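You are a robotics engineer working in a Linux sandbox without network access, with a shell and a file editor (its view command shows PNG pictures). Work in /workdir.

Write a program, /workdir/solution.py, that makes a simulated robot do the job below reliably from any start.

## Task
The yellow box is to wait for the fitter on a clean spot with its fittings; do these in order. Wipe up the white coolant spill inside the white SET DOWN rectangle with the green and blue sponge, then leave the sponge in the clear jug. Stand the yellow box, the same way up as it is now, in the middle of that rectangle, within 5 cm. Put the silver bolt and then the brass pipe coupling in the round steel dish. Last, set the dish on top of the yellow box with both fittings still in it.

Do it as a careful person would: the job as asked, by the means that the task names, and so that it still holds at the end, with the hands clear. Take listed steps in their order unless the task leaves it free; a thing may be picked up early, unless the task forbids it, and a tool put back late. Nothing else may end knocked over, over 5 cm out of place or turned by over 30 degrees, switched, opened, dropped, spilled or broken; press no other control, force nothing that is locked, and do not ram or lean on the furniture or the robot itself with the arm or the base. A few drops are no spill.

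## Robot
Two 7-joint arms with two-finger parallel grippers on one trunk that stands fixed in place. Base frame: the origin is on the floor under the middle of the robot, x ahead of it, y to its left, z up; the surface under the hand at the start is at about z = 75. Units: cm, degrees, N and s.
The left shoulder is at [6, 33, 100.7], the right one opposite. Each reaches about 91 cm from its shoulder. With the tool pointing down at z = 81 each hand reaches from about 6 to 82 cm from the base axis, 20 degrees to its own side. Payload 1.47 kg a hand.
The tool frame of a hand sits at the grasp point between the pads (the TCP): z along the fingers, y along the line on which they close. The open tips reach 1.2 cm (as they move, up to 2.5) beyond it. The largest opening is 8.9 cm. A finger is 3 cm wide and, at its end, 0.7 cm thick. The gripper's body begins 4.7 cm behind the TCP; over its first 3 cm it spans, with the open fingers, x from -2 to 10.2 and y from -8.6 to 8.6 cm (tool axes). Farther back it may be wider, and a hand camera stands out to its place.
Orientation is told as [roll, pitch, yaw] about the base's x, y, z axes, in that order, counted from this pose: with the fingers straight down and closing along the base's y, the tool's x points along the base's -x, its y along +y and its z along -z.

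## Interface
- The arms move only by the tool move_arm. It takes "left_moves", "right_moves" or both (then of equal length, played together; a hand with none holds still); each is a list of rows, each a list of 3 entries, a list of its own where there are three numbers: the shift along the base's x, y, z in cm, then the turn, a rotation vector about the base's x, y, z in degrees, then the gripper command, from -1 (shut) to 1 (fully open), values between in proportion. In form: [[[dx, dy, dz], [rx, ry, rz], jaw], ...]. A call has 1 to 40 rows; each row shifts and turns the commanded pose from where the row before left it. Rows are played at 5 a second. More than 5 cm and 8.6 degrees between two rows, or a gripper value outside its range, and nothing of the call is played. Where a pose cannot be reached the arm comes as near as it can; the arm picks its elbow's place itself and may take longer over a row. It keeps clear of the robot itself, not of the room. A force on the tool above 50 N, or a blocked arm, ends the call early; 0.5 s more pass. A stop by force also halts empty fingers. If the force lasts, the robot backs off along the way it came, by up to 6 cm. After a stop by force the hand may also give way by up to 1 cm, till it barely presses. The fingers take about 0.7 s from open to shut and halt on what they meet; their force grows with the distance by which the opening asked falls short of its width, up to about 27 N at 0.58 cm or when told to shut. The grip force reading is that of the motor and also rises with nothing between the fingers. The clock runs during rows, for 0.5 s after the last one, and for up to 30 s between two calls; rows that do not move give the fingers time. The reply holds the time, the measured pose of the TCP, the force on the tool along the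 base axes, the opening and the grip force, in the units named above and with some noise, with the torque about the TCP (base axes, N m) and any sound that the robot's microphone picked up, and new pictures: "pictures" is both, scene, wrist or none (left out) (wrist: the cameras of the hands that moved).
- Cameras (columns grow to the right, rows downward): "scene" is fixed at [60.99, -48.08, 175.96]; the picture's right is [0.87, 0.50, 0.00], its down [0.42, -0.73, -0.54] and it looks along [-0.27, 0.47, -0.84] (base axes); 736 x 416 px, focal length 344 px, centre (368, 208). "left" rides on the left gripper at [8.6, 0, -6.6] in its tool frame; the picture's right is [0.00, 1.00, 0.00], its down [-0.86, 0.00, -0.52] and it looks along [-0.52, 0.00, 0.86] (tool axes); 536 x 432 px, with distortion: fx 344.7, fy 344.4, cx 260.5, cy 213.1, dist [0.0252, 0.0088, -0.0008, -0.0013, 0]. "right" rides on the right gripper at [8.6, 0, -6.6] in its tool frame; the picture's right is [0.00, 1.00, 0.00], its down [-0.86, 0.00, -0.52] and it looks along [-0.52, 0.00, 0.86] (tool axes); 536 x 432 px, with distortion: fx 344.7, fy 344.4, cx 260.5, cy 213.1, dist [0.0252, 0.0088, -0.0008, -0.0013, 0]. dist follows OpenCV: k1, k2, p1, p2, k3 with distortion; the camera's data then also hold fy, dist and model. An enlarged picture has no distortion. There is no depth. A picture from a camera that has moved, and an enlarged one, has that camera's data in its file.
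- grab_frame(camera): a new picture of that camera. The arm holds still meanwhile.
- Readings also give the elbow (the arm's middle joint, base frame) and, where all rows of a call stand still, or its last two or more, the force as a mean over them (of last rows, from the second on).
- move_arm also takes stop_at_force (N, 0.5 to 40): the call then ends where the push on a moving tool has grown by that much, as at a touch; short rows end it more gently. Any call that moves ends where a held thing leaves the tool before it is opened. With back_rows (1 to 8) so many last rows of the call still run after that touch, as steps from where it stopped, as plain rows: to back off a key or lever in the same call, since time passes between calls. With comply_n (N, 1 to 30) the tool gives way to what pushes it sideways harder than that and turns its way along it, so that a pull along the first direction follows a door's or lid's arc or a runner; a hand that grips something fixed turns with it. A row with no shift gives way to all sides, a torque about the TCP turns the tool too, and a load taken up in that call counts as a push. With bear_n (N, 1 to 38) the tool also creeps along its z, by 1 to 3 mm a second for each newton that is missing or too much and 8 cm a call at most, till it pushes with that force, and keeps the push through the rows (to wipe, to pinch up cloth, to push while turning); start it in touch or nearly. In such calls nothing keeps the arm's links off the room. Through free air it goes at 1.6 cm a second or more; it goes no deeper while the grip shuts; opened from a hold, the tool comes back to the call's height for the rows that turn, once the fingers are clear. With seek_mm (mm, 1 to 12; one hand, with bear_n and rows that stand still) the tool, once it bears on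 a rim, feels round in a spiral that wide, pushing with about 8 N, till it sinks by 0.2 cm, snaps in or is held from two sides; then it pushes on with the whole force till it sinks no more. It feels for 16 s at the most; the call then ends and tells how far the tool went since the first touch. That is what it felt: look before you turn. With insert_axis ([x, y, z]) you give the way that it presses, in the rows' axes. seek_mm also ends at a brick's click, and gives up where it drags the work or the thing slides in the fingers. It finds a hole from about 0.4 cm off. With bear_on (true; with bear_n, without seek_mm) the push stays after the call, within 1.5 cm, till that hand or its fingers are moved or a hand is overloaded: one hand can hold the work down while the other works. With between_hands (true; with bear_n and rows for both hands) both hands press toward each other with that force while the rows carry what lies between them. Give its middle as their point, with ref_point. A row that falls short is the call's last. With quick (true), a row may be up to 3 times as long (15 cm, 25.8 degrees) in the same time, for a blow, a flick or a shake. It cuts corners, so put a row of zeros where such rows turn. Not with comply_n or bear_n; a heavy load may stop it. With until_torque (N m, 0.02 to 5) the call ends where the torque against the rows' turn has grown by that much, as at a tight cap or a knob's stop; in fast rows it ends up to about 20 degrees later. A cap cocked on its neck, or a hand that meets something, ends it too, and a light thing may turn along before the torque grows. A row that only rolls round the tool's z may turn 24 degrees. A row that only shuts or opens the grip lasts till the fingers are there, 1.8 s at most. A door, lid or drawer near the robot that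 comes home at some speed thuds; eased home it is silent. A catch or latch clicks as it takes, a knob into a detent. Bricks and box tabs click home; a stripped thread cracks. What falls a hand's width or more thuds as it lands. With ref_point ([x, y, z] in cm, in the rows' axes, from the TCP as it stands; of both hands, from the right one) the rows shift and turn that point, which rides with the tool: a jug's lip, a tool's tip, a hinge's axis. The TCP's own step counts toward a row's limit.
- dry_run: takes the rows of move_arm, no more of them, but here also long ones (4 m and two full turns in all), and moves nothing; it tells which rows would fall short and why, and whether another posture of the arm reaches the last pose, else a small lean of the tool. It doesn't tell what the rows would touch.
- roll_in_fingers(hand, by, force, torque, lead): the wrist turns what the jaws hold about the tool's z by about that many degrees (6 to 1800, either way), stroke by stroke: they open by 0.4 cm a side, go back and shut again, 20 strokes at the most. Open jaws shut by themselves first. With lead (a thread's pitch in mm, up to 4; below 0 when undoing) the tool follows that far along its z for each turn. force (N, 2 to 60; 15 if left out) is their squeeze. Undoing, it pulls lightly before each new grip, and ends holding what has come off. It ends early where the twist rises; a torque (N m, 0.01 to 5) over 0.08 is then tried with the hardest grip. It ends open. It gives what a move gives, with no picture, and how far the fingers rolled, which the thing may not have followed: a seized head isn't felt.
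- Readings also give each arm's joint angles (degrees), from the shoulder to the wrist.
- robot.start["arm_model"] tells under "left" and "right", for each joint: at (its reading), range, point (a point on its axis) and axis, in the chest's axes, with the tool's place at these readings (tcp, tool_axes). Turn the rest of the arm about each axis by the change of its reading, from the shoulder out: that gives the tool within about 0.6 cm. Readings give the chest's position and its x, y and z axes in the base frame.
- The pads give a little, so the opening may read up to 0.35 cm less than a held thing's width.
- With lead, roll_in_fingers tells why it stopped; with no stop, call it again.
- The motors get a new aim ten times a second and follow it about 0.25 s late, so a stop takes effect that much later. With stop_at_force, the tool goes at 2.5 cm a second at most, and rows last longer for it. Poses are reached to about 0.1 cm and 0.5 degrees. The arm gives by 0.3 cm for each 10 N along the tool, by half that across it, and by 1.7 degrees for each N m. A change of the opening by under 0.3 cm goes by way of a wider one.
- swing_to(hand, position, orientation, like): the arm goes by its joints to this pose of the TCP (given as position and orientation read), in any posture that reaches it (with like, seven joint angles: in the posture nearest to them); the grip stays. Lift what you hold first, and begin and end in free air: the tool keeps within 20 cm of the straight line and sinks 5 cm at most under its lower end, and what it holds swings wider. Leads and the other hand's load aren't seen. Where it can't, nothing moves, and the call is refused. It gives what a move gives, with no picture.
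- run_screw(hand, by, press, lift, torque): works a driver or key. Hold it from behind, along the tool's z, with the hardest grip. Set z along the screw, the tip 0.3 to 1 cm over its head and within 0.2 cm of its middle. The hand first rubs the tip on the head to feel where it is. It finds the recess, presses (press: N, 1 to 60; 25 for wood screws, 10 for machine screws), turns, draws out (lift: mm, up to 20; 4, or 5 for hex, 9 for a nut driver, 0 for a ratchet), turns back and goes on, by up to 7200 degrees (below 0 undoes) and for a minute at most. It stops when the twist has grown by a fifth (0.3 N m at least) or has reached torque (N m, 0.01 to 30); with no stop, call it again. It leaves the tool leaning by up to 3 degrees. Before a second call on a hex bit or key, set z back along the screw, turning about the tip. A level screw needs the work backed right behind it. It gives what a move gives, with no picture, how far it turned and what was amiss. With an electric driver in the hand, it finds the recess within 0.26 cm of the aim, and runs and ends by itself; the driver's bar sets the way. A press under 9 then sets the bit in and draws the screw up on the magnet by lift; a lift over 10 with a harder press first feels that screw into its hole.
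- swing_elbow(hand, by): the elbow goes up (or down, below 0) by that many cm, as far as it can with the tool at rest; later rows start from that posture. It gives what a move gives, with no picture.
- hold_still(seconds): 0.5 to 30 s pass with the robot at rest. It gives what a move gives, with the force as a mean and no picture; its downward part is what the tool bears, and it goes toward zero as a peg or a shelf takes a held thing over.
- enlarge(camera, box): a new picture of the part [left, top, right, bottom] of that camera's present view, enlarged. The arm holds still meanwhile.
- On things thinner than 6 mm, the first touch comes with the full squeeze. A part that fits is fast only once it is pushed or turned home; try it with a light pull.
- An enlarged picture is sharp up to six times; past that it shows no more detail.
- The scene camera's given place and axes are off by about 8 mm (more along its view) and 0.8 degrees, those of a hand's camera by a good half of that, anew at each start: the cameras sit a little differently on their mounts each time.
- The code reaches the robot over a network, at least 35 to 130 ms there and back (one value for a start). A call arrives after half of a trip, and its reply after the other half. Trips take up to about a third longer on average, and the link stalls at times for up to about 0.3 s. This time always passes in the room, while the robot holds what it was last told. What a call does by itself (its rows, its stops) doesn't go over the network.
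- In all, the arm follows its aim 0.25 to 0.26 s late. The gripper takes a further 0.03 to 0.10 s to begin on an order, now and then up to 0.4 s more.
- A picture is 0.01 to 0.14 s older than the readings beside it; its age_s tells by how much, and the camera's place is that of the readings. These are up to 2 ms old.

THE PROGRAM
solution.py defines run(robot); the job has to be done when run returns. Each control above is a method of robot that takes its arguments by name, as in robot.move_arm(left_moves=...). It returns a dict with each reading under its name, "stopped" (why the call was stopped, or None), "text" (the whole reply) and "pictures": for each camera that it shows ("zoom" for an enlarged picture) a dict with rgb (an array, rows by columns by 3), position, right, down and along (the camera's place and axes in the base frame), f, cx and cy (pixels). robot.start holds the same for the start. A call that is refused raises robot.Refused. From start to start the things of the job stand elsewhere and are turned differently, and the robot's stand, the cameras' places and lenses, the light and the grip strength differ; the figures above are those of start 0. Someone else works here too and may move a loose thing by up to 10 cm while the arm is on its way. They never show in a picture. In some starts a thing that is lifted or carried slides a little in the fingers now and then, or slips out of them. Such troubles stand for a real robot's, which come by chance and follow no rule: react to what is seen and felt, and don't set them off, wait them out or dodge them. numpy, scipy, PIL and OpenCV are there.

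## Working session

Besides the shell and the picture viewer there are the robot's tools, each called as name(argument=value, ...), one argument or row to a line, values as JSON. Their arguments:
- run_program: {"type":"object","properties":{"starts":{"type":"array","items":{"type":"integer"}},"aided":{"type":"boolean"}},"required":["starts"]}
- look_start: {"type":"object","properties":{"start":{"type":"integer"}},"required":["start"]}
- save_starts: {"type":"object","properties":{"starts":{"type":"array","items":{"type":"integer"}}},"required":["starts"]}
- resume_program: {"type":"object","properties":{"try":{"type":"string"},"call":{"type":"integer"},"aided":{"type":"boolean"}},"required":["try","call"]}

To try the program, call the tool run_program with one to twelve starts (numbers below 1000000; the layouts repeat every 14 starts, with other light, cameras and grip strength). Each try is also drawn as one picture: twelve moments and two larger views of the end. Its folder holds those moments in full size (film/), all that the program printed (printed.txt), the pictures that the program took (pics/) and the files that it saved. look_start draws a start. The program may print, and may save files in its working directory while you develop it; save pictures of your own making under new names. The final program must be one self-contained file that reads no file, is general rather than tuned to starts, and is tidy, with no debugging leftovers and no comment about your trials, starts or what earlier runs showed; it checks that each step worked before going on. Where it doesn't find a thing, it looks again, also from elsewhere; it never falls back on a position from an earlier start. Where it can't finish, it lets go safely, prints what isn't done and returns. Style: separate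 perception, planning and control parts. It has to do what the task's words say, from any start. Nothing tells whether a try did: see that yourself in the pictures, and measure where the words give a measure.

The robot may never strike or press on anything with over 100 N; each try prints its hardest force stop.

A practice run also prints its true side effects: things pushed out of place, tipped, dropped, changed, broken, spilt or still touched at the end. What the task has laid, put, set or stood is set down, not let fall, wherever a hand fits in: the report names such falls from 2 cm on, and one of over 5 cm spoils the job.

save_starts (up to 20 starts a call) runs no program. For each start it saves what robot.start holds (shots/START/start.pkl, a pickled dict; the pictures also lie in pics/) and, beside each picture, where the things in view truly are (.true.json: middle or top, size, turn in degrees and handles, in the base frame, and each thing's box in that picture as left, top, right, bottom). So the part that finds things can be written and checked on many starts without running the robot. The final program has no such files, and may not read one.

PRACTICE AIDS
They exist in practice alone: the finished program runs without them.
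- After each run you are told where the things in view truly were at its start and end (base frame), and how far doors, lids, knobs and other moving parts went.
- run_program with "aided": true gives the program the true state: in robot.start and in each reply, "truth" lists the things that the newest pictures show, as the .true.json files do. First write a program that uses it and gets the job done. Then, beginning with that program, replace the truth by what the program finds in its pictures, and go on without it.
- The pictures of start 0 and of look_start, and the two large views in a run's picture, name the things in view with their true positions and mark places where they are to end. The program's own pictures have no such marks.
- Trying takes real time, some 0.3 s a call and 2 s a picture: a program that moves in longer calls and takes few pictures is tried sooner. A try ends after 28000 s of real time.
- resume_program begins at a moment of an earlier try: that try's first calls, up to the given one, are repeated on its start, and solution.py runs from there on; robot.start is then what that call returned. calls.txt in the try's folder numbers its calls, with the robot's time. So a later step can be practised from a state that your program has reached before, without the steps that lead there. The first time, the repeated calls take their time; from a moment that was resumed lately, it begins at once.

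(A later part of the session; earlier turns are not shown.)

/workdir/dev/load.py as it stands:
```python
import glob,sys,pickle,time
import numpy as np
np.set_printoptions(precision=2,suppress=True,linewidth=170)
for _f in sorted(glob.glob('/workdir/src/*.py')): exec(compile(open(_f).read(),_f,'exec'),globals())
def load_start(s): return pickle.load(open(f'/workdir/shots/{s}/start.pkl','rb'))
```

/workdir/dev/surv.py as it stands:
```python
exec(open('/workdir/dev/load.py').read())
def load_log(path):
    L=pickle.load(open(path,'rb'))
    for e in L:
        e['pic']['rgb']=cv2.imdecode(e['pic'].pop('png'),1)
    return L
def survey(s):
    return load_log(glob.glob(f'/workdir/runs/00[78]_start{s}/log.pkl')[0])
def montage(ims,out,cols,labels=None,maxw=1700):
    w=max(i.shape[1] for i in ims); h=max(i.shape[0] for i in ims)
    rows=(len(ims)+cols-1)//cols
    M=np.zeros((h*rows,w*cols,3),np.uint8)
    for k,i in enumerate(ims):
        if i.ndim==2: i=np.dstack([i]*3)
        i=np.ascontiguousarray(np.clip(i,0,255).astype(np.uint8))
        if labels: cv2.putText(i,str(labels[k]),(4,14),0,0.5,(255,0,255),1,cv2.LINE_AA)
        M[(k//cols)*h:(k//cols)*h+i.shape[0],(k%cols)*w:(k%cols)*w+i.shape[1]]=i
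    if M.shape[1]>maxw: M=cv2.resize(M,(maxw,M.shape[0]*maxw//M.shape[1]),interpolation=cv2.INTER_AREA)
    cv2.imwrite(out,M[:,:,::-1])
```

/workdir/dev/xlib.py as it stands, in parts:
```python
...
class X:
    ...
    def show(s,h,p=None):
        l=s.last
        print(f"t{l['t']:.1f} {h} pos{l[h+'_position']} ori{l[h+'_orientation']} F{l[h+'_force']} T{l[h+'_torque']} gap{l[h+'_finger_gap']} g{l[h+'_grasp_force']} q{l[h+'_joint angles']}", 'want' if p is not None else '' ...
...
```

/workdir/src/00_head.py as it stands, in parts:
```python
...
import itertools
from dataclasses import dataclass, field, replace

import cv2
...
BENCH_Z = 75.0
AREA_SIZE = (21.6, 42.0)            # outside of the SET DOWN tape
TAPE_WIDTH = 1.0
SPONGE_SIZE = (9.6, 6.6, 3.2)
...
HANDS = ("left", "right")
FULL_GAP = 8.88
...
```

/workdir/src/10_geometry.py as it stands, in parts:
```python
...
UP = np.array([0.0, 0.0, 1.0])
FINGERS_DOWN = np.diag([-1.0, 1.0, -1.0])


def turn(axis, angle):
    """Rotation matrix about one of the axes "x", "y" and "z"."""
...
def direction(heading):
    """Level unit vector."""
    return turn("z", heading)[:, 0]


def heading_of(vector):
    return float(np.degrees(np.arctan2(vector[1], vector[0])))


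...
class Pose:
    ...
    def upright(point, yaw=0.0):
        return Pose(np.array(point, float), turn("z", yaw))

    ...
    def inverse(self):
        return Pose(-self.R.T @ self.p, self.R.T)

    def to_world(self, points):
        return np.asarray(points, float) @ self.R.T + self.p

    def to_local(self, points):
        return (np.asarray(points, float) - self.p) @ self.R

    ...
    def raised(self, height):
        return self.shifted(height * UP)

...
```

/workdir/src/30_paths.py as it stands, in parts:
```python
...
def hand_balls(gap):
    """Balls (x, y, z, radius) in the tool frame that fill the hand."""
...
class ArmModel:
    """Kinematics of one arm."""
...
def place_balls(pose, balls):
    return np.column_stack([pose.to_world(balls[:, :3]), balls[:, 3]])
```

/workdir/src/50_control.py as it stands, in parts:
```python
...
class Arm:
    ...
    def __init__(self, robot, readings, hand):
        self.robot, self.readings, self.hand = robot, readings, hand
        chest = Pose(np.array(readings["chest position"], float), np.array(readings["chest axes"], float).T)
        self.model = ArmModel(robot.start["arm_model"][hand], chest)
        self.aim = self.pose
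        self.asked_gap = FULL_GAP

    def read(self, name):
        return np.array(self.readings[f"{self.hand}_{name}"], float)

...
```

View /workdir/v/L1.png

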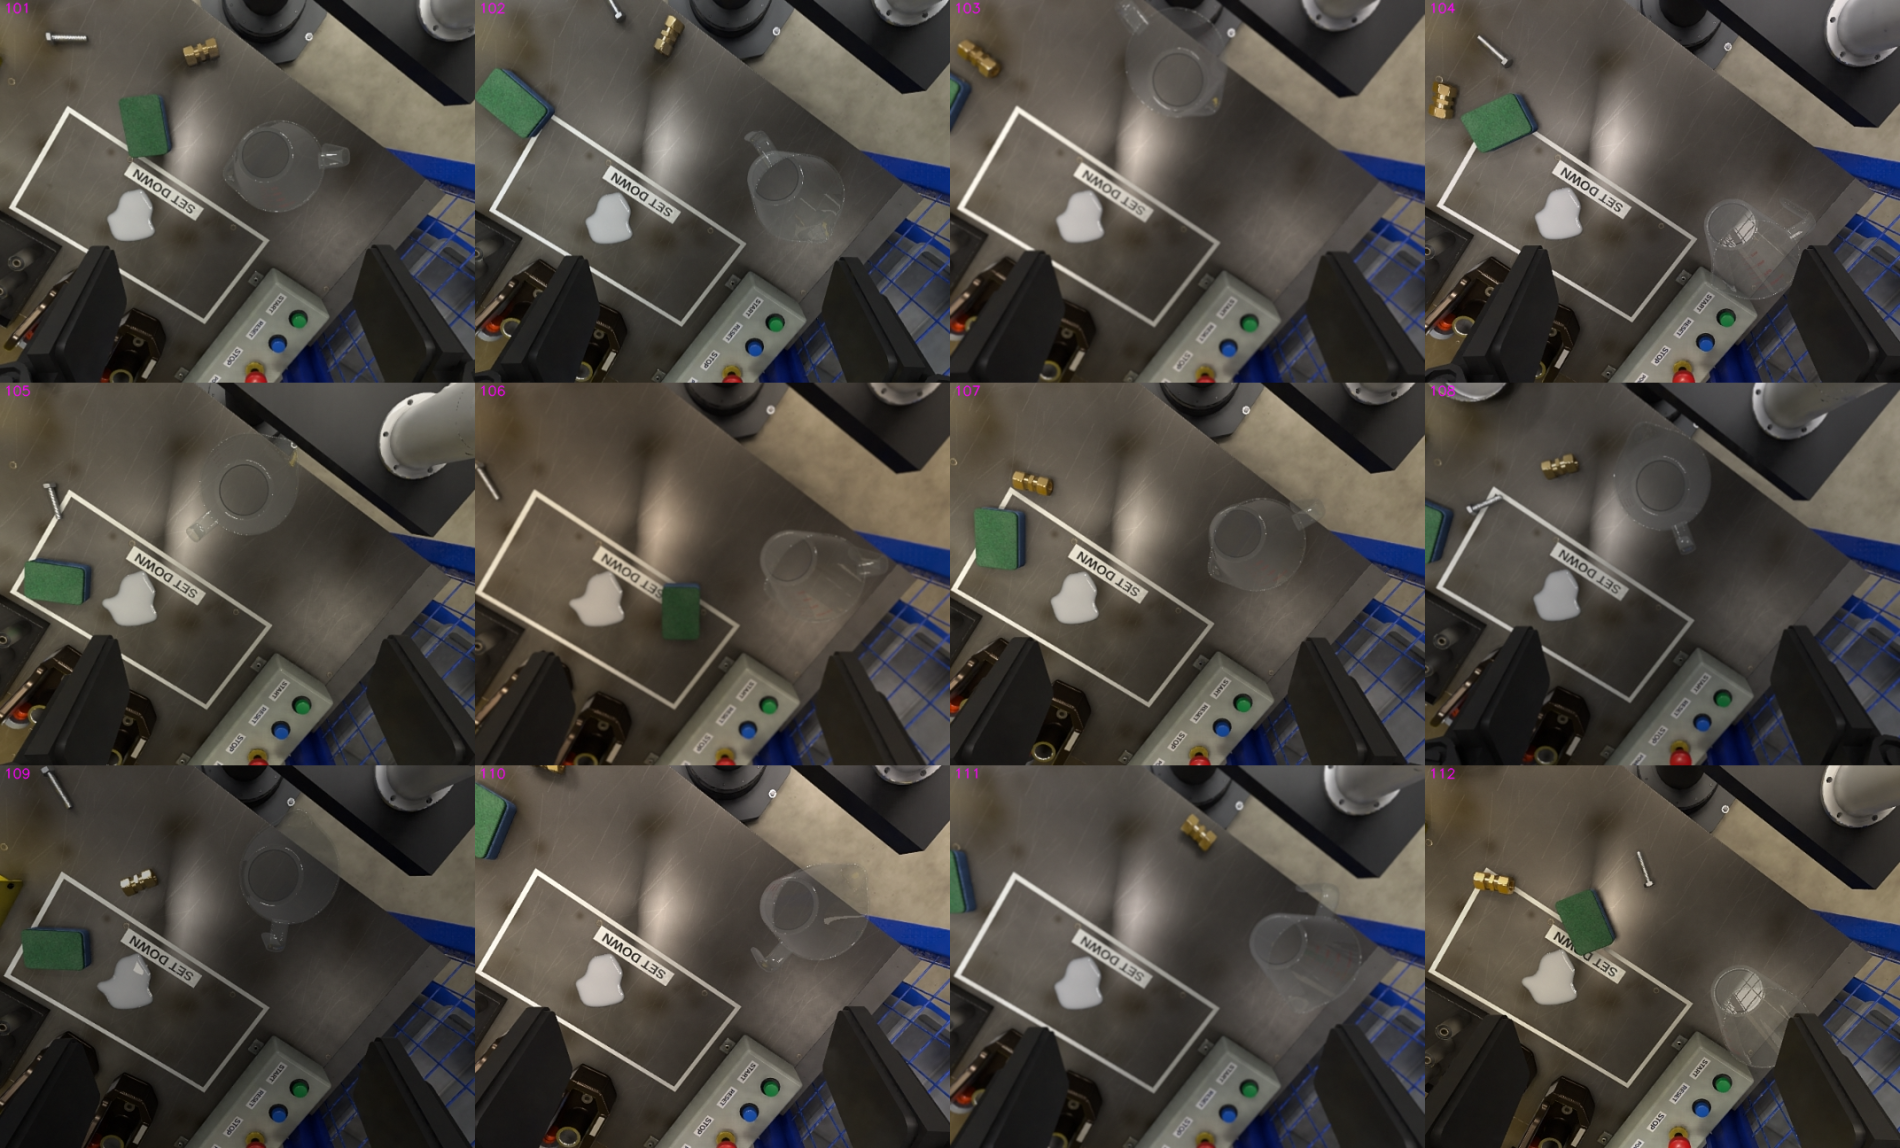

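View /workdir/v/R1.png

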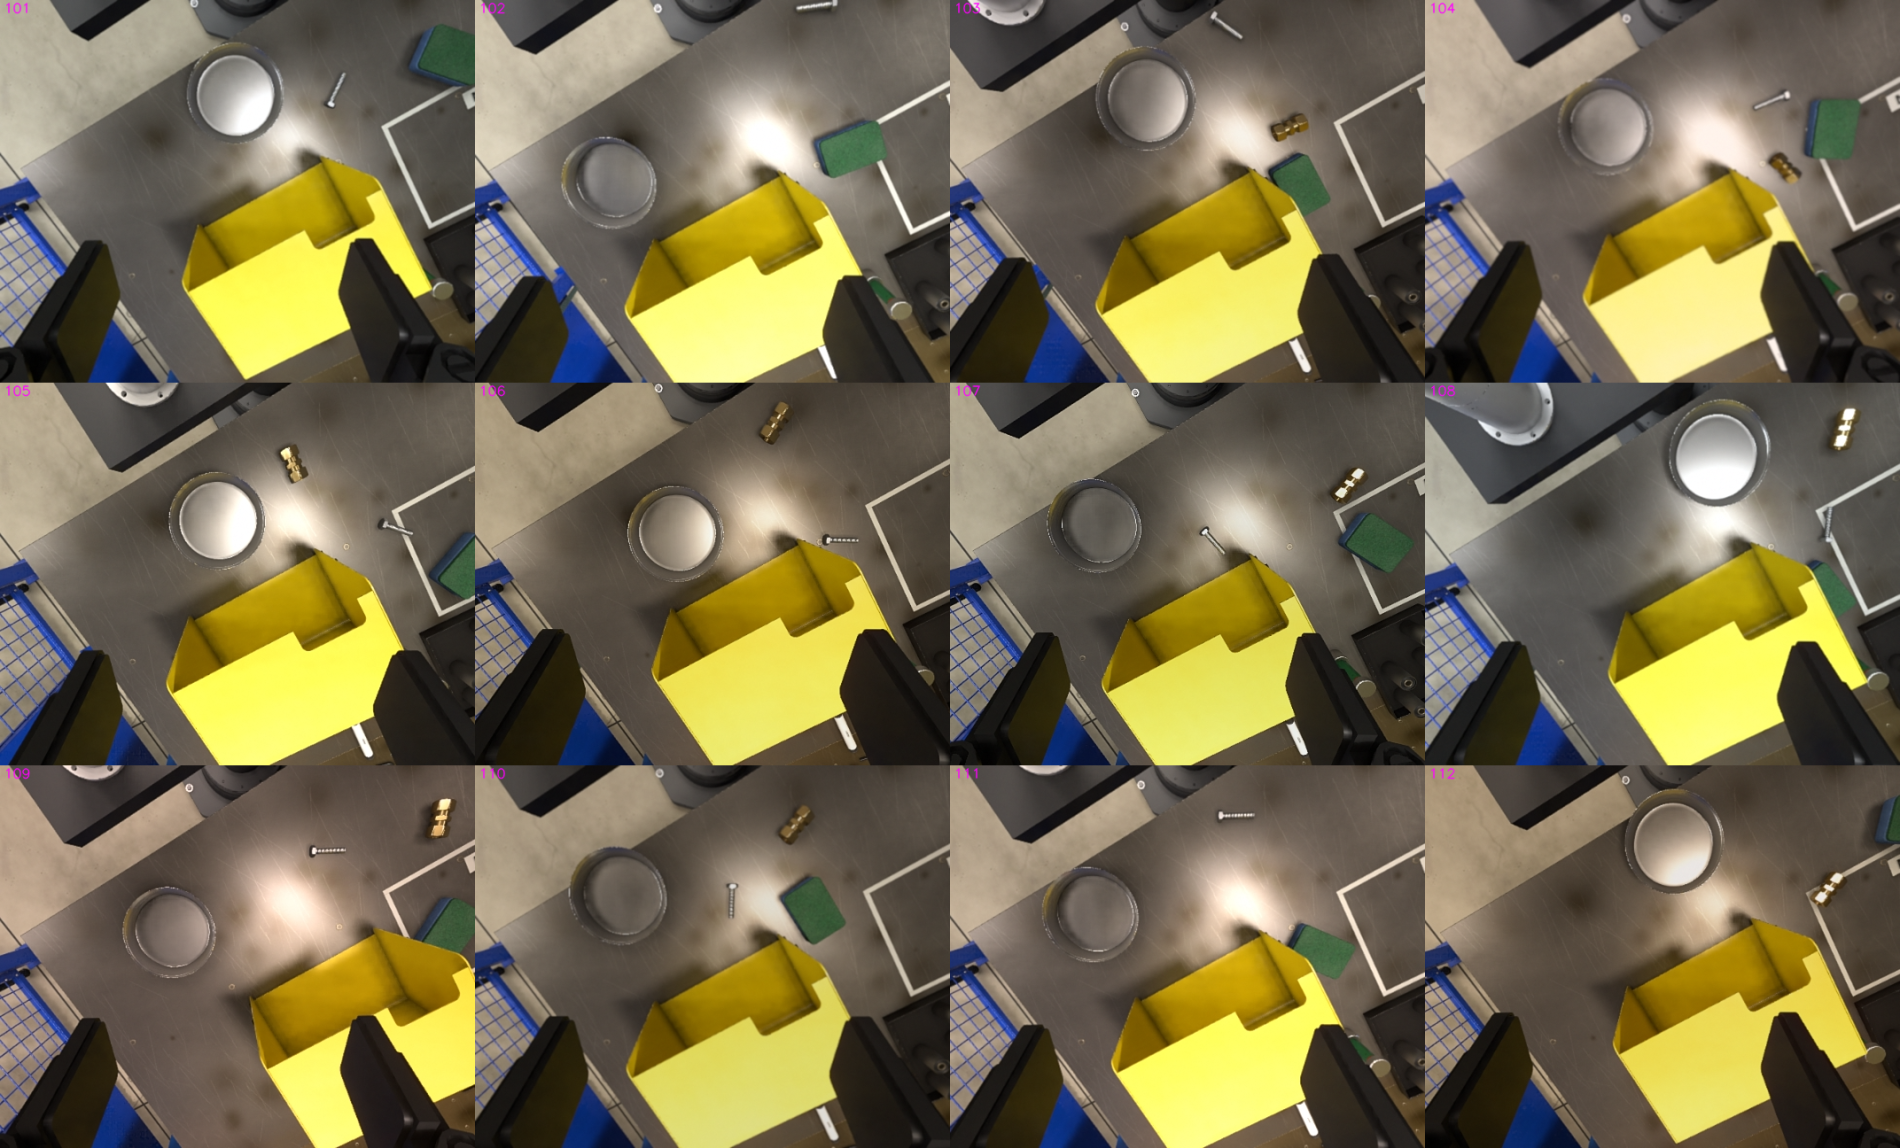

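```bash
cd /workdir && cat > src/20_views.py <<'EOF'


# ======================================================================================================
# Perception: pictures and their top-down maps
# ======================================================================================================

NO_CORRECTION = Pose(np.zeros(3), np.eye(3))


@dataclass(frozen=True, eq=False)
class View:
    """An undistorted picture. Its camera's axes are right, down and along; seen is where the robot isn't."""
    hand: str
    rgb: np.ndarray
    lens: np.ndarray
    camera: Pose
    seen: np.ndarray

    @staticmethod
    def of(hand, picture, robot_balls):
        lens = np.array([[picture["f"], 0.0, picture["cx"]], [0.0, picture.get("fy", picture["f"]), picture["cy"]],
                         [0.0, 0.0, 1.0]])
        rgb = cv2.undistort(np.ascontiguousarray(picture["rgb"]), lens, np.array(picture.get("dist", np.zeros(5))))
        axes = Rotation.from_matrix(np.column_stack([picture[axis] for axis in ("right", "down", "along")]))
        camera = Pose(np.array(picture["position"], float), axes.as_matrix())
        seen = np.zeros(rgb.shape[:2], np.uint8)
        seen[5:-5, 5:-5] = 1
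        view = View(hand, rgb.astype(np.float32), lens, camera, seen)
        return view.without([ball[:3] + (ball[3] + 0.6) * SPHERE_POINTS for ball in robot_balls])

    def corrected(self, correction):
        return replace(self, camera=self.camera @ correction)

    def without(self, bodies):
        """This view, blind to what lies in line with the convex bodies, which are given as points."""
        seen = self.seen.copy()
        for points in bodies:
            if self.camera.to_local(points)[:, 2].min() > 1.0:
                cv2.fillConvexPoly(seen, cv2.convexHull(self.project(points).astype(np.int32)), 0)
        return replace(self, seen=seen)

    def project(self, points):
        pixels = self.camera.to_local(points) @ self.lens.T
        return pixels[..., :2] / np.maximum(pixels[..., 2:], 0.1)

    def on_plane(self, pixels, z):
        """The points at that height which the pixels show."""
        rays = np.insert(np.asarray(pixels, float), 2, 1.0, axis=-1) @ np.linalg.inv(self.lens).T @ self.camera.R.T
        return self.camera.p + rays * (z - self.camera.p[2]) / np.minimum(rays[..., 2:], -1e-3)

    def sample(self, image, points):
        """The image's values at a 2D array of points, and whether these are seen."""
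        pixels = self.project(points).astype(np.float32)
        return (cv2.remap(image, pixels, None, cv2.INTER_LINEAR, borderMode=cv2.BORDER_REPLICATE),
                cv2.remap(self.seen, pixels, None, cv2.INTER_NEAREST) > 0)

    @cached_property
    def light(self):
        """Logarithm of the brightness, so that differences are contrasts."""
        return np.log(self.rgb.mean(axis=2) + 12.0)

    @cached_property
    def tints(self):
        """Logarithms of green over red and of blue over red."""
        red, green, blue = np.log(cv2.GaussianBlur(self.rgb, (0, 0), 0.8) + 12.0).transpose(2, 0, 1)
        return green - red, blue - red


@dataclass(frozen=True, eq=False)
class Chart:
    """A level grid round a pose; its columns go along the pose's x, its rows along y."""
    pose: Pose
    size: tuple
    cell: float

    @cached_property
    def local(self):
        xs, ys = (self.cell * np.arange(-n, n + 1) for n in np.ceil(np.array(self.size) / 2 / self.cell))
        return np.dstack([*np.meshgrid(xs, ys), np.zeros((len(ys), len(xs)))])

    def points(self, height=0.0):
        return self.pose.raised(height).to_world(self.local)

    def cells(self, length):
        """The odd number of cells that spans the length."""
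        return 2 * int(round(length / self.cell / 2)) + 1

    def stencil(self, radius):
        """The x and y of a square of cells that reaches as far as the radius."""
        steps = self.cell * np.arange(-np.ceil(radius / self.cell), np.ceil(radius / self.cell) + 1)
        return np.meshgrid(steps, steps)

    def peak(self, scores):
        """The place of the highest score, to a part of a cell."""
        row, column = np.unravel_index(np.argmax(scores), scores.shape)
        shift = np.zeros(3)
        for axis, line in enumerate((scores[row, max(column - 1, 0):column + 2], scores[max(row - 1, 0):row + 2, column])):
            if len(line) == 3:
                shift[axis] = (line[2] - line[0]) / (2 * (2 * line[1] - line[0] - line[2]) + 1e-9)
        return self.pose.to_world(self.local[row, column] + self.cell * shift)


def correlate(image, kernel):
    return cv2.filter2D(image.astype(np.float32), -1, kernel.astype(np.float32), borderType=cv2.BORDER_CONSTANT)


def mean_under(kernel, values, weights, least=0.5):
    """Weighted mean of the values under the kernel at each cell; it fades where little has any weight."""
    return correlate(values * weights, kernel) / np.maximum(correlate(weights, kernel), least * kernel.sum())


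def brighter_than_around(image, cells):
    disc = cv2.getStructuringElement(cv2.MORPH_ELLIPSE, (cells, cells))
    return cv2.morphologyEx(image, cv2.MORPH_TOPHAT, disc)
EOF
cat > src/21_area.py <<'EOF'


# ======================================================================================================
# Perception: the SET DOWN area, the cameras' true places and the spill
# ======================================================================================================

TAPE_HALF = (np.array(AREA_SIZE) - TAPE_WIDTH) / 2


def find_area(views):
    """The rough pose of the tape rectangle, or None."""
    chart = Chart(Pose.upright((55.0, 0.0, BENCH_Z)), (110.0, 150.0), 0.4)
    lines = []
    for view in views:
        light, seen = view.sample(view.light, chart.points())
        lines.append(np.clip(brighter_than_around(light, chart.cells(2.5)) / 0.3, 0.0, 1.0) * seen)
    lines = np.max(lines, axis=0)
    x, y = chart.stencil(np.hypot(*TAPE_HALF) + 3.0)
    found = []
    for yaw in np.arange(-30.0, 31.0, 2.5):
        (c, s, _) = direction(yaw)
        off = np.abs(np.maximum(np.abs(c * x + s * y) - TAPE_HALF[0], np.abs(c * y - s * x) - TAPE_HALF[1]))
        on, beside = off < 0.4, (off > 1.3) & (off < 2.5)
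        scores = correlate(lines, on / on.sum() - beside / beside.sum())
        found.append((scores.max(), Pose.upright(chart.peak(scores), yaw)))
    score, area = max(found, key=lambda pair: pair[0])
    return area if score > 0.4 else None


def tape_pixels(view, area):
    """Pixels on the middle line of the tape, and the outward normal of the side that each lies on."""
    across = np.arange(-2.6, 2.61, 0.05)
    pixels, normals = [], []
    for axis, sign in itertools.product((0, 1), (-1.0, 1.0)):
        normal, tangent = sign * np.eye(3)[axis], np.eye(3)[1 - axis]
        along = np.arange(2.5 - TAPE_HALF[1 - axis], TAPE_HALF[1 - axis] - 2.4, 1.0)
        points = area.to_world(along[:, None, None] * tangent + (TAPE_HALF[axis] + across)[:, None] * normal)
        light, seen = view.sample(view.light, points)
        light = np.exp(light)
        middle, side = round(TAPE_WIDTH / 0.05), round(0.8 * TAPE_WIDTH / 0.05)
        ridge = ndimage.uniform_filter1d(light, middle + 1)
        flanks = np.maximum(np.roll(light, side, axis=1), np.roll(light, -side, axis=1))
        for row in np.flatnonzero(seen.all(axis=1)):
            top = side + np.argmax(ridge[row, side:-side] / flanks[row, side:-side])
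            profile = light[row, top - side:top + side + 1]
            if ridge[row, top] > 1.3 * flanks[row, top] and abs(np.log(profile[0] / profile[-1])) < 0.2:
                weights = np.maximum(profile - (profile.max() + 2 * flanks[row, top]) / 3, 0.0)
                pixels.append(view.project(weights @ points[row, top - side:top + side + 1] / weights.sum()))
                normals.append(normal)
    return np.reshape(pixels, (-1, 2)), np.reshape(normals, (-1, 3))


def fit_area(views, area):
    """The area's exact pose, and for each hand how its camera really sits, from the tape in all views."""
    marks = [tape_pixels(view, area) for view in views]

    def unpack(values):
        corrections = {hand: Pose(part[:3], Rotation.from_rotvec(part[3:], degrees=True).as_matrix())
                       for hand, part in zip(HANDS, values[3:].reshape(2, 6))}
        return Pose.upright((*values[:2], BENCH_Z), values[2]), corrections

    def misfit(values):
        pose, corrections = unpack(values)
        errors = [values[3:] * 0.4]
        for view, (pixels, normals) in zip(views, marks):
            points = pose.to_local(view.corrected(corrections[view.hand]).on_plane(pixels, BENCH_Z))
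            errors.append((points * normals).sum(axis=1) - np.abs(normals[:, :2]) @ TAPE_HALF)
        return np.concatenate(errors)

    start = np.concatenate([area.p[:2], [area.yaw], np.zeros(12)])
    return unpack(optimize.least_squares(misfit, start, loss="soft_l1", f_scale=0.2).x)
EOF
python3 - <<'EOF'
import re
p='/workdir/src/00_head.py'; s=open(p).read()
s=s.replace("from dataclasses import dataclass, field, replace\n","from dataclasses import dataclass, replace\nfrom functools import cached_property\n")
open(p,'w').write(s)
p='/workdir/src/10_geometry.py'; s=open(p).read()
s=s.replace("FINGERS_DOWN = np.diag([-1.0, 1.0, -1.0])\n","""FINGERS_DOWN = np.diag([-1.0, 1.0, -1.0])
SPHERE_POINTS = np.array([np.array(way) / np.linalg.norm(way) for way in itertools.product((-1, 0, 1), repeat=3)
                          if any(way)])
""")
open(p,'w').write(s)
EOF
cat >> dev/surv.py <<'EOF'
_st=load_start(0)
def survey_views(s,L=None):
    L=L or survey(s); rd={}; out={}
    chest=Pose(np.array(_st['chest position'],float),np.array(_st['chest axes'],float).T)
    M={h:ArmModel(_st['arm_model'][h],chest) for h in HANDS}
    for e in L:
        if e['cam']=='scene': continue
        p=e['pic']; cam=Pose(np.array(p['position']),np.column_stack([p['right'],p['down'],p['along']]))
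        tool=cam@Pose(np.array([8.6,0,-6.6]),np.column_stack([[0,1,0],[-.857,0,-.515],[-.515,0,.857]])).inverse()
        out[e['tag']+(e['cam'][0] if e['tag']=='start' else '')]=View.of(e['cam'],p,place_balls(tool,hand_balls(FULL_GAP)))
    return out,L[-1]['T']
EOF
python3 - <<'EOF'
exec(open('/workdir/dev/surv.py').read())
ims=[]
for s in range(101,114):
    t0=time.process_time()
    V,T=survey_views(s); t1=time.process_time()
    a=find_area([V['L1'],V['R1']]); t2=time.process_time()
    vs=[V[k] for k in ('L1','R1','L2','R2')]
    a2,C=fit_area(vs,a); t3=time.process_time()
    g=np.array(T['fixture table set-down area']['top'])
    res=[]
    for v in V.values():
        px,n=tape_pixels(v,a2)
        if len(px)>10:
            e=(a2.to_local(v.corrected(C[v.hand]).on_plane(px,75))*n).sum(1)-np.abs(n[:,:2])@TAPE_HALF
            res.append(f"{len(px)}:{np.median(e):.2f}/{np.median(abs(e)):.2f}")
    print(s,(a.p-g)[:2],a.yaw,(a2.p-g)[:2],round(a2.yaw,2),[np.r_[c.p,Rotation.from_matrix(c.R).as_rotvec(degrees=True)] for c in C.values()],f'{t1-t0:.2f} {t2-t1:.2f} {t3-t2:.2f}')
    print('    ',' '.join(res))
    if s<105: ims+=[V[k].rgb*(0.5+0.5*V[k].seen[...,None])+(1-V[k].seen[...,None])*np.array([60,0,0]) for k in ('L1','R2')]
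montage(ims,'/workdir/v/a.png',4)
EOF
```

```text
101 [-0.54 -0.18] 0.0 [-0.13 -0.04] -0.09 [array([-0.31,  0.39, -0.12,  0.15,  0.13,  0.34]), array([ 0.18,  0.36, -0.53,  0.18,  0.22,  0.18])] 0.16 0.20 0.08
     48:0.04/0.05 97:-0.01/0.04 86:0.02/0.03 28:0.03/0.03 25:0.02/0.05 102:0.03/0.03 33:0.13/0.13
102 [0.11 0.62] 0.0 [-0.    0.01] -0.16 [array([-0.2 , -0.09, -0.34,  0.5 , -0.36, -0.19]), array([ 0.5 , -0.04,  0.82,  0.49, -0.07, -0.07])] 0.15 0.18 0.09
     56:0.17/0.18 97:-0.04/0.07 85:0.02/0.03 28:0.03/0.03 26:-0.01/0.02 103:0.03/0.03 29:0.02/0.03
103 [-0.09  0.15] 0.0 [-0.07 -0.04] -0.26 [array([-0.06,  0.22,  0.57,  0.3 , -0.17,  0.03]), array([ 0.64,  0.36,  0.48,  0.17, -0.04,  0.47])] 0.15 0.15 0.07
     59:0.12/0.13 100:-0.09/0.15 87:0.02/0.03 32:0.02/0.02 26:0.00/0.03 104:0.03/0.03 36:0.13/0.14
104 [-0.71 -0.15] 0.0 [-0.19 -0.07] -0.06 [array([-0.6 ,  0.4 ,  0.05,  0.04,  0.26,  0.18]), array([ 0.27,  0.09, -0.3 ,  0.27,  0.45, -0.25])] 0.14 0.19 0.08
     43:0.01/0.04 84:-0.03/0.07 75:0.01/0.02 22:0.03/0.03 23:0.00/0.03 95:0.02/0.03 32:0.14/0.14
105 [0.02 0.46] 0.0 [-0.08 -0.09] -0.23 [array([-0.6 ,  0.07,  0.39,  0.31,  0.15,  0.13]), array([-0.03,  0.02,  0.4 ,  0.2 , -0.28, -0.17])] 0.15 0.19 0.06
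     59:0.07/0.08 93:-0.06/0.11 83:0.02/0.04 29:0.02/0.02 26:-0.00/0.01 98:0.02/0.02 31:0.14/0.15 12:-0.16/0.16
106 [ 0.51 -0.51] 0.0 [-0.15  0.06] 0.01 [array([ 0.37, -0.23,  0.55,  0.03,  0.32, -0.06]), array([ 0.12,  0.71,  0.72,  0.19, -0.23, -0.34])] 0.12 0.15 0.07
     42:0.05/0.05 100:0.01/0.02 81:0.01/0.03 32:0.02/0.02 23:-0.00/0.02 96:0.04/0.04 20:0.16/0.16
107 [ 0.39 -0.77] 0.0 [-0.12 -0.14] -0.18 [array([ 0.34,  0.1 ,  0.35,  0.17,  0.52, -0.08]), array([-0.03, -0.02, -0.16,  0.18,  0.28, -0.25])] 0.12 0.15 0.05
     41:0.00/0.04 90:-0.03/0.04 79:0.02/0.03 27:0.01/0.02 28:0.04/0.04 93:0.02/0.02 31:0.15/0.15
108 [-0.47 -0.24] 0.0 [-0.07 -0.03] -0.23 [array([-0.02,  0.36, -0.33, -0.11,  0.07,  0.32]), array([ 0.02,  0.17,  0.27,  0.64, -0.36,  0.08])] 0.12 0.15 0.05
     70:0.07/0.07 101:-0.01/0.13 87:0.01/0.03 30:0.03/0.04 28:0.01/0.02 101:0.01/0.02 35:0.17/0.17 12:0.10/0.10
109 [ 0.31 -0.26] 0.0 [-0.06 -0.06] -0.17 [array([ 0.28, -0.32,  1.2 , -0.27, -0.11,  0.32]), array([-0.  , -0.02, -0.49,  0.07,  0.29,  0.52])] 0.12 0.15 0.05
     63:0.05/0.05 95:-0.07/0.08 84:0.01/0.02 18:0.01/0.01 28:0.02/0.03 100:0.03/0.03 37:0.14/0.14
110 [-0.06 -0.69] 0.0 [-0.04 -0.01] -0.2 [array([0.25, 0.7 , 1.03, 0.24, 0.36, 0.21]), array([ 0.16,  0.56,  0.12,  0.39, -0.07, -0.29])] 0.15 0.21 0.11
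     58:0.21/0.23 91:0.06/0.08 87:0.04/0.04 31:0.03/0.03 28:0.01/0.03 105:0.03/0.03 31:0.19/0.19
111 [0.38 0.2 ] 0.0 [-0.05  0.01] -0.19 [array([-0.33,  0.07,  0.79,  0.35,  0.31,  0.59]), array([ 0.14,  0.18,  0.25,  0.21, -0.02,  0.  ])] 0.15 0.20 0.05
     63:0.05/0.07 100:0.06/0.13 87:0.02/0.03 32:0.02/0.02 29:0.02/0.03 103:0.03/0.03 25:0.05/0.05
112 [-0.16 -0.44] 0.0 [-0.   -0.03] -0.08 [array([ 0.23,  0.34,  0.78, -0.11, -0.06,  0.4 ]), array([ 0.28,  0.25, -0.17,  0.17,  0.46,  0.01])] 0.12 0.15 0.05
     58:0.06/0.10 96:0.01/0.04 79:0.00/0.03 28:0.02/0.02 20:0.04/0.05 93:0.03/0.03 28:0.17/0.17 15:0.10/0.13
113 [-0.17 -0.48] 0.0 [0.01 0.01] -0.1 [array([0.24, 0.61, 0.33, 0.17, 0.  , 0.11]), array([ 0.29, -0.23,  0.12,  0.31,  0.12,  0.1 ])] 0.15 0.20 0.07
     45:0.24/0.25 89:-0.09/0.15 77:0.02/0.03 22:0.01/0.01 25:0.01/0.01 96:0.02/0.02 39:0.10/0.11
```

View /workdir/v/a.png

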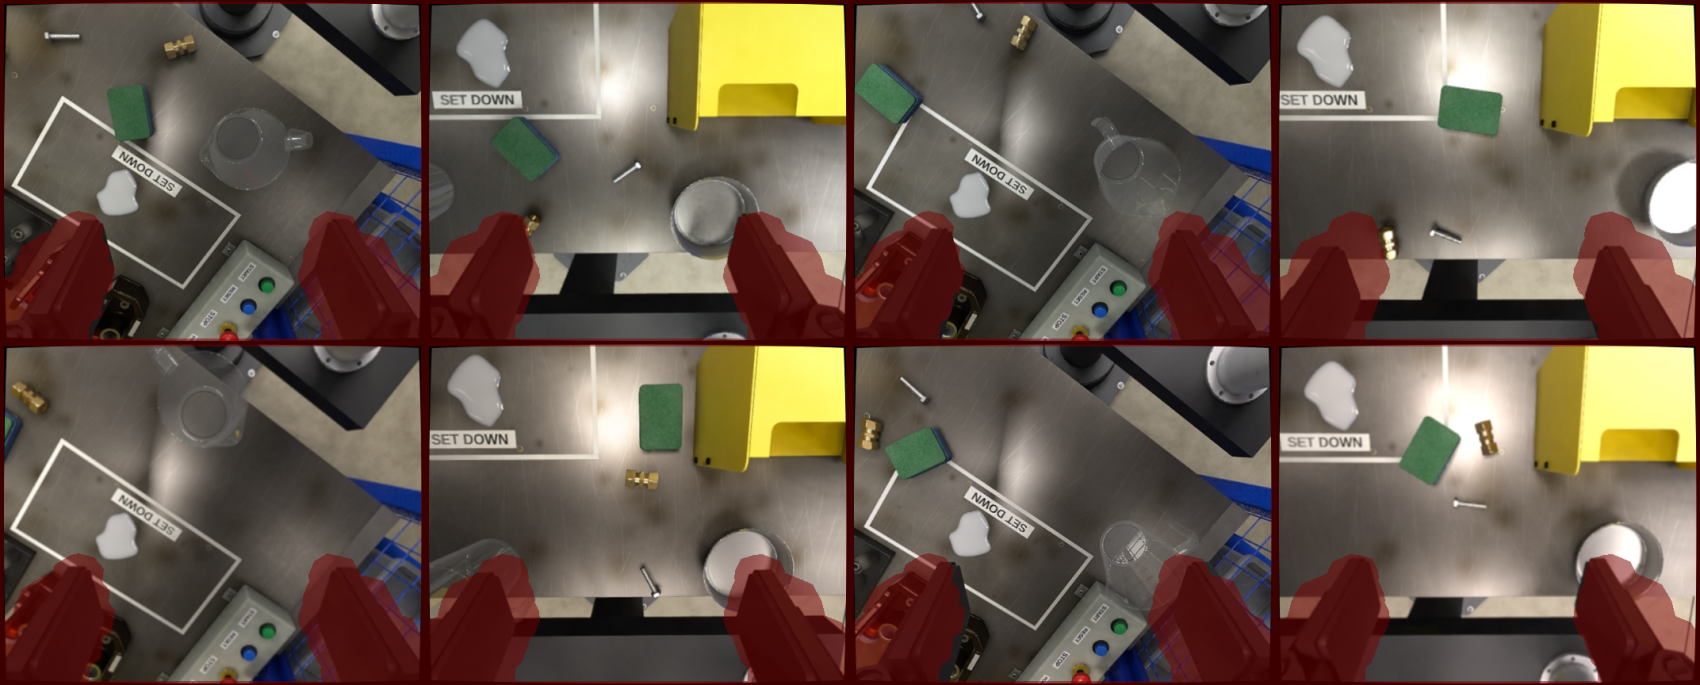

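```bash
cd /workdir && python3 - <<'EOF'
exec(open('/workdir/dev/surv.py').read())
out=[]
for s in range(101,114):
    V,T=survey_views(s)
    g=Pose.upright(T['fixture table set-down area']['top'])
    a2,C=fit_area([V[k] for k in ('L1','R1','L2','R2')],g)
    vs=list(V.values()); marks=[tape_pixels(v.corrected(C[v.hand]),g) for v in vs]
    def mis(x):
        C={h:Pose(p[:3],Rotation.from_rotvec(p[3:],degrees=True).as_matrix()) for h,p in zip(HANDS,x[5:].reshape(2,6))}
        pose=Pose.upright(g.p+[x[2],x[3],0],x[4])
        E=[x[5:]*0.2]
        for v,(px,n) in zip(vs,marks):
            P=pose.to_local(v.corrected(C[v.hand]).on_plane(px,75)); E.append((P*n).sum(1)-np.abs(n[:,:2])@x[:2])
        return np.concatenate(E)
    r=optimize.least_squares(mis,np.r_[TAPE_HALF,np.zeros(15)],loss='soft_l1',f_scale=0.1)
    out.append(r.x); print(s,r.x,round(np.median(abs(r.fun)),3))
print(np.mean(out,0)); print(np.std(out,0))
EOF
```

```text
101 [10.38 20.57 -0.03 -0.04  0.03 -0.4   0.27 -0.37  0.03  0.21  0.19 -0.04  0.32 -0.52  0.11  0.39  0.3 ] 0.009
102 [10.39 20.59  0.1  -0.05 -0.09 -0.09 -0.08 -0.65  0.53 -0.47 -0.29  0.49 -0.56  1.07 -0.12 -0.02  0.  ] 0.01
103 [10.41 20.61  0.07 -0.07 -0.11 -0.03  0.15  0.21  0.23 -0.2  -0.16  0.34 -0.01  0.69 -0.26  0.24  0.66] 0.011
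104 [10.37 20.56 -0.09 -0.01  0.04 -0.76  0.19 -0.17 -0.19  0.41  0.    0.06  0.36 -0.51  0.54  0.54 -0.14] 0.011
105 [10.39 20.6   0.02 -0.1  -0.11 -0.62  0.04  0.07  0.28  0.14  0.01 -0.49 -0.33  0.69 -0.16  0.17 -0.01] 0.011
106 [10.39 20.6  -0.06  0.04  0.01  0.31 -0.46  0.27 -0.21  0.37 -0.06  0.14  0.3   0.89 -0.29 -0.21 -0.32] 0.011
107 [10.37 20.56 -0.03 -0.09 -0.02  0.24  0.    0.11  0.06  0.63 -0.24  0.03 -0.2  -0.48 -0.06  0.14 -0.21] 0.014
108 [10.4  20.6   0.06 -0.   -0.12 -0.16  0.19 -0.68 -0.29  0.18  0.16  0.03 -0.38  0.33  0.01 -0.33  0.16] 0.013
109 [10.4  20.6   0.05 -0.09 -0.13  0.27 -0.49  0.87 -0.44 -0.1   0.25  0.18 -0.08 -0.49 -0.    0.06  0.58] 0.009
110 [10.42 20.62  0.07 -0.05 -0.04  0.32  0.76  0.67  0.31  0.3   0.07 -0.21  0.1   0.43 -0.14  0.3  -0.1 ] 0.007
111 [10.39 20.58  0.05 -0.   -0.07 -0.38  0.04  0.51  0.32  0.34  0.45  0.1  -0.01  0.2  -0.03 -0.05  0.1 ] 0.009
112 [10.39 20.6   0.08 -0.05 -0.09  0.19  0.22  0.5  -0.24 -0.04  0.36  0.4   0.03 -0.14 -0.12  0.33  0.04] 0.012
113 [10.41 20.62  0.13 -0.07 -0.04  0.48  0.7  -0.09  0.3  -0.2   0.06  0.09 -0.32 -0.34  0.07 -0.04  0.18] 0.013
[10.39 20.59  0.03 -0.05 -0.06 -0.05  0.12  0.1   0.05  0.12  0.06  0.09 -0.06  0.14 -0.03  0.12  0.1 ]
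[0.01 0.02 0.06 0.04 0.06 0.38 0.35 0.46 0.29 0.3  0.21 0.25 0.28 0.56 0.2  0.24 0.28]
```

```bash
cd /workdir && sed -i 's/^TAPE_WIDTH = 1.0/TAPE_WIDTH = 0.8/' src/00_head.py && python3 - <<'EOF'
p='/workdir/src/20_views.py'; s=open(p).read()
s=s.replace('''    def of(hand, picture, robot_balls):''','''    def of(hand, picture, correction=NO_CORRECTION):''')
s=s.replace('''        rgb = cv2.undistort(np.ascontiguousarray(picture["rgb"]), lens, np.array(picture.get("dist", np.zeros(5))))
''','''        size, distortion = picture["rgb"].shape[1::-1], np.array(picture.get("dist", np.zeros(5)))
        source = cv2.initUndistortRectifyMap(lens, distortion, None, lens, size, cv2.CV_32FC2)[0]
        rgb = cv2.remap(picture["rgb"].astype(np.float32), source, None, cv2.INTER_LINEAR, borderMode=cv2.BORDER_REPLICATE)
        seen = np.all((source > 2) & (source < np.array(size) - 3), axis=2).astype(np.uint8)
''')
s=s.replace('''        camera = Pose(np.array(picture["position"], float), axes.as_matrix())
        seen = np.zeros(rgb.shape[:2], np.uint8)
        seen[5:-5, 5:-5] = 1
        view = View(hand, rgb.astype(np.float32), lens, camera, seen)
        return view.without([ball[:3] + (ball[3] + 0.6) * SPHERE_POINTS for ball in robot_balls])
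''','''        return View(hand, rgb, lens, Pose(np.array(picture["position"], float), axes.as_matrix()) @ correction, seen)
''')
s=s.replace('''    def project(self, points):''','''    def without_balls(self, balls):
        return self.without([ball[:3] + (ball[3] + 0.6) * SPHERE_POINTS for ball in balls])

    def project(self, points):''')
open(p,'w').write(s)
p='/workdir/dev/surv.py'; s=open(p).read()
s=s[:s.index('_st=load_start(0)')]
s+='''
MOUNT=Pose(np.array([8.6,0,-6.6]),np.column_stack([[0,1,0],[-.857,0,-.515],[-.515,0,.857]]))
def entry_view(e,C=None,gap=FULL_GAP):
    p=e['pic']; cam=Pose(np.array(p['position']),np.column_stack([p['right'],p['down'],p['along']]))
    return View.of(e['cam'],p,C[e['cam']] if C else NO_CORRECTION).without_balls(place_balls(cam@MOUNT.inverse(),hand_balls(gap)))
def survey_views(s,L=None):
    L=L or survey(s); E={e['tag']+(e['cam'][0] if e['tag']=='start' else ''):e for e in L if e['cam']!='scene'}
    T=L[-1]['T']; vs=[entry_view(E[k]) for k in ('L1','R1','L2','R2')]
    area,C=fit_area(vs,Pose.upright(T['fixture table set-down area']['top']))
    return {k:entry_view(e,C) for k,e in E.items()},T,area
def true_pose(T,name):
    t=T[{'jug':'measuring jug','dish':'steel parts dish','box':'yellow box','coupling':'brass coupling'}.get(name,name)]
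    p=np.array([*t['centre'][:2],t['foot_top_z'][0] if 'foot_top_z' in t else 75.0])
    if name=='sponge':
        c=np.array(t['corners']); d=max((c[1]-c[0],c[2]-c[1]),key=np.linalg.norm); return Pose.upright(p,heading_of(d))
    if name=='jug': p=p-1.45*direction(t['yaw'])
    return Pose.upright(p,t['yaw'])
'''
open(p,'w').write(s)
EOF
python3 - <<'EOF'
exec(open('/workdir/dev/surv.py').read())
ALL={s:survey_views(s) for s in range(101,114)}
ims=[];lab=[]
for name,hs,tags in (('jug',(0,0.7,6,10,13,14.5),('L1','Lj1','Lj2','startl')),('dish',(0,0.3,1,2,3.5,4.2),('R1','Rd','Rb','R2','startr'))):
  for h in hs:
    acc=0;w=0;acc2=0
    for s,(V,T,a) in ALL.items():
        ch=Chart(true_pose(T,name),(26,26),0.1)
        for t in tags:
            l,seen=V[t].sample(V[t].light,ch.points(h))
            g=np.hypot(cv2.Sobel(l,-1,1,0),cv2.Sobel(l,-1,0,1))/8/0.1
            acc=acc+seen*g**2/(g**2+0.3**2); w=w+seen
    im=acc/np.maximum(w,1)*300
    for r in range(-12,13,2): im[130+r*10,128:133]=255; im[128:133,130+r*10]=255
    ims.append(im); lab.append(f'{name} {h}')
montage(ims,'/workdir/v/a.png',6,lab)
EOF
```

```text
(no output)
```

View /workdir/v/a.png

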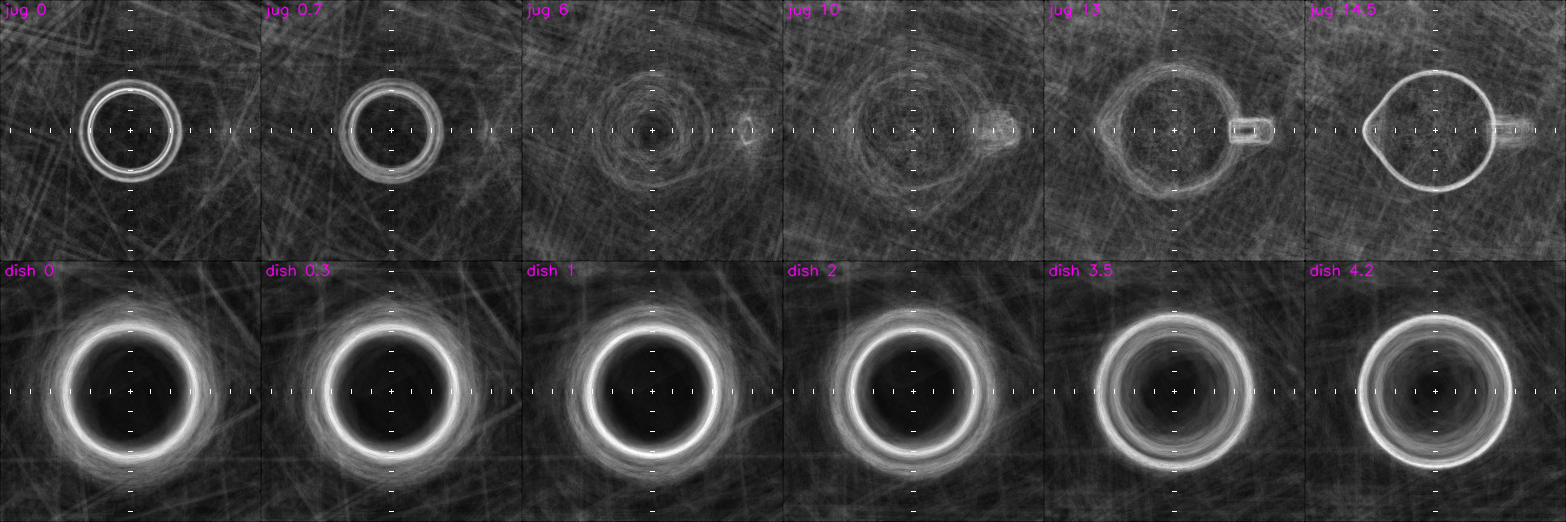

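```bash
cd /workdir && python3 - <<'EOF'
exec(open('/workdir/dev/surv.py').read())
ALL={s:survey_views(s) for s in range(101,114)}
ims=[]
for name,hs,tags in (('jug',np.arange(-1,16,0.1),('L1','Lj1','Lj2','startl')),('dish',np.arange(-1,6,0.1),('R1','Rd','Rb','R2','startr'))):
    rs=np.arange(3,9,0.05); ph=np.radians(np.arange(0,360,5.))
    S=np.zeros((len(hs),len(rs))); W=S.copy()
    for s,(V,T,a) in ALL.items():
        P=true_pose(T,name)
        for t in tags:
            for i,h in enumerate(hs):
                pts=P.to_world(np.dstack([np.cos(ph)[:,None]*rs,np.sin(ph)[:,None]*rs,np.full((len(ph),len(rs)),h)]))
                l,seen=V[t].sample(V[t].light,pts)
                g=np.gradient(l,0.05,axis=1)
                S[i]+=(seen*g**2/(g**2+0.3**2)).sum(0); W[i]+=seen.sum(0)
    S/=W
    pk=(ndimage.maximum_filter(S,(9,7))==S)&(S>0.2)
    print(name,[(round(rs[j],2),round(hs[i],2),round(S[i,j],2)) for i,j in zip(*np.nonzero(pk))])
    ims.append(cv2.resize(S[::-1]*400,None,fx=4,fy=4))
montage(ims,'/workdir/v/a.png',2)
EOF
```

```text
jug [(np.float64(4.15), np.float64(-0.0), np.float64(0.73)), (np.float64(4.95), np.float64(-0.0), np.float64(0.53)), (np.float64(4.25), np.float64(1.9), np.float64(0.39)), (np.float64(5.35), np.float64(3.9), np.float64(0.26)), (np.float64(5.5), np.float64(6.4), np.float64(0.26)), (np.float64(5.7), np.float64(9.6), np.float64(0.27)), (np.float64(8.95), np.float64(10.0), np.float64(0.2)), (np.float64(8.7), np.float64(10.1), np.float64(0.2)), (np.float64(5.9), np.float64(12.4), np.float64(0.32)), (np.float64(7.2), np.float64(14.4), np.float64(0.2)), (np.float64(5.9), np.float64(14.6), np.float64(0.58)), (np.float64(8.95), np.float64(15.8), np.float64(0.21)), (np.float64(7.2), np.float64(15.9), np.float64(0.2))]
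dish [(np.float64(6.3), np.float64(1.3), np.float64(0.82)), (np.float64(7.5), np.float64(4.0), np.float64(0.74)), (np.float64(5.7), np.float64(5.5), np.float64(0.39)), (np.float64(6.05), np.float64(5.7), np.float64(0.38))]
```

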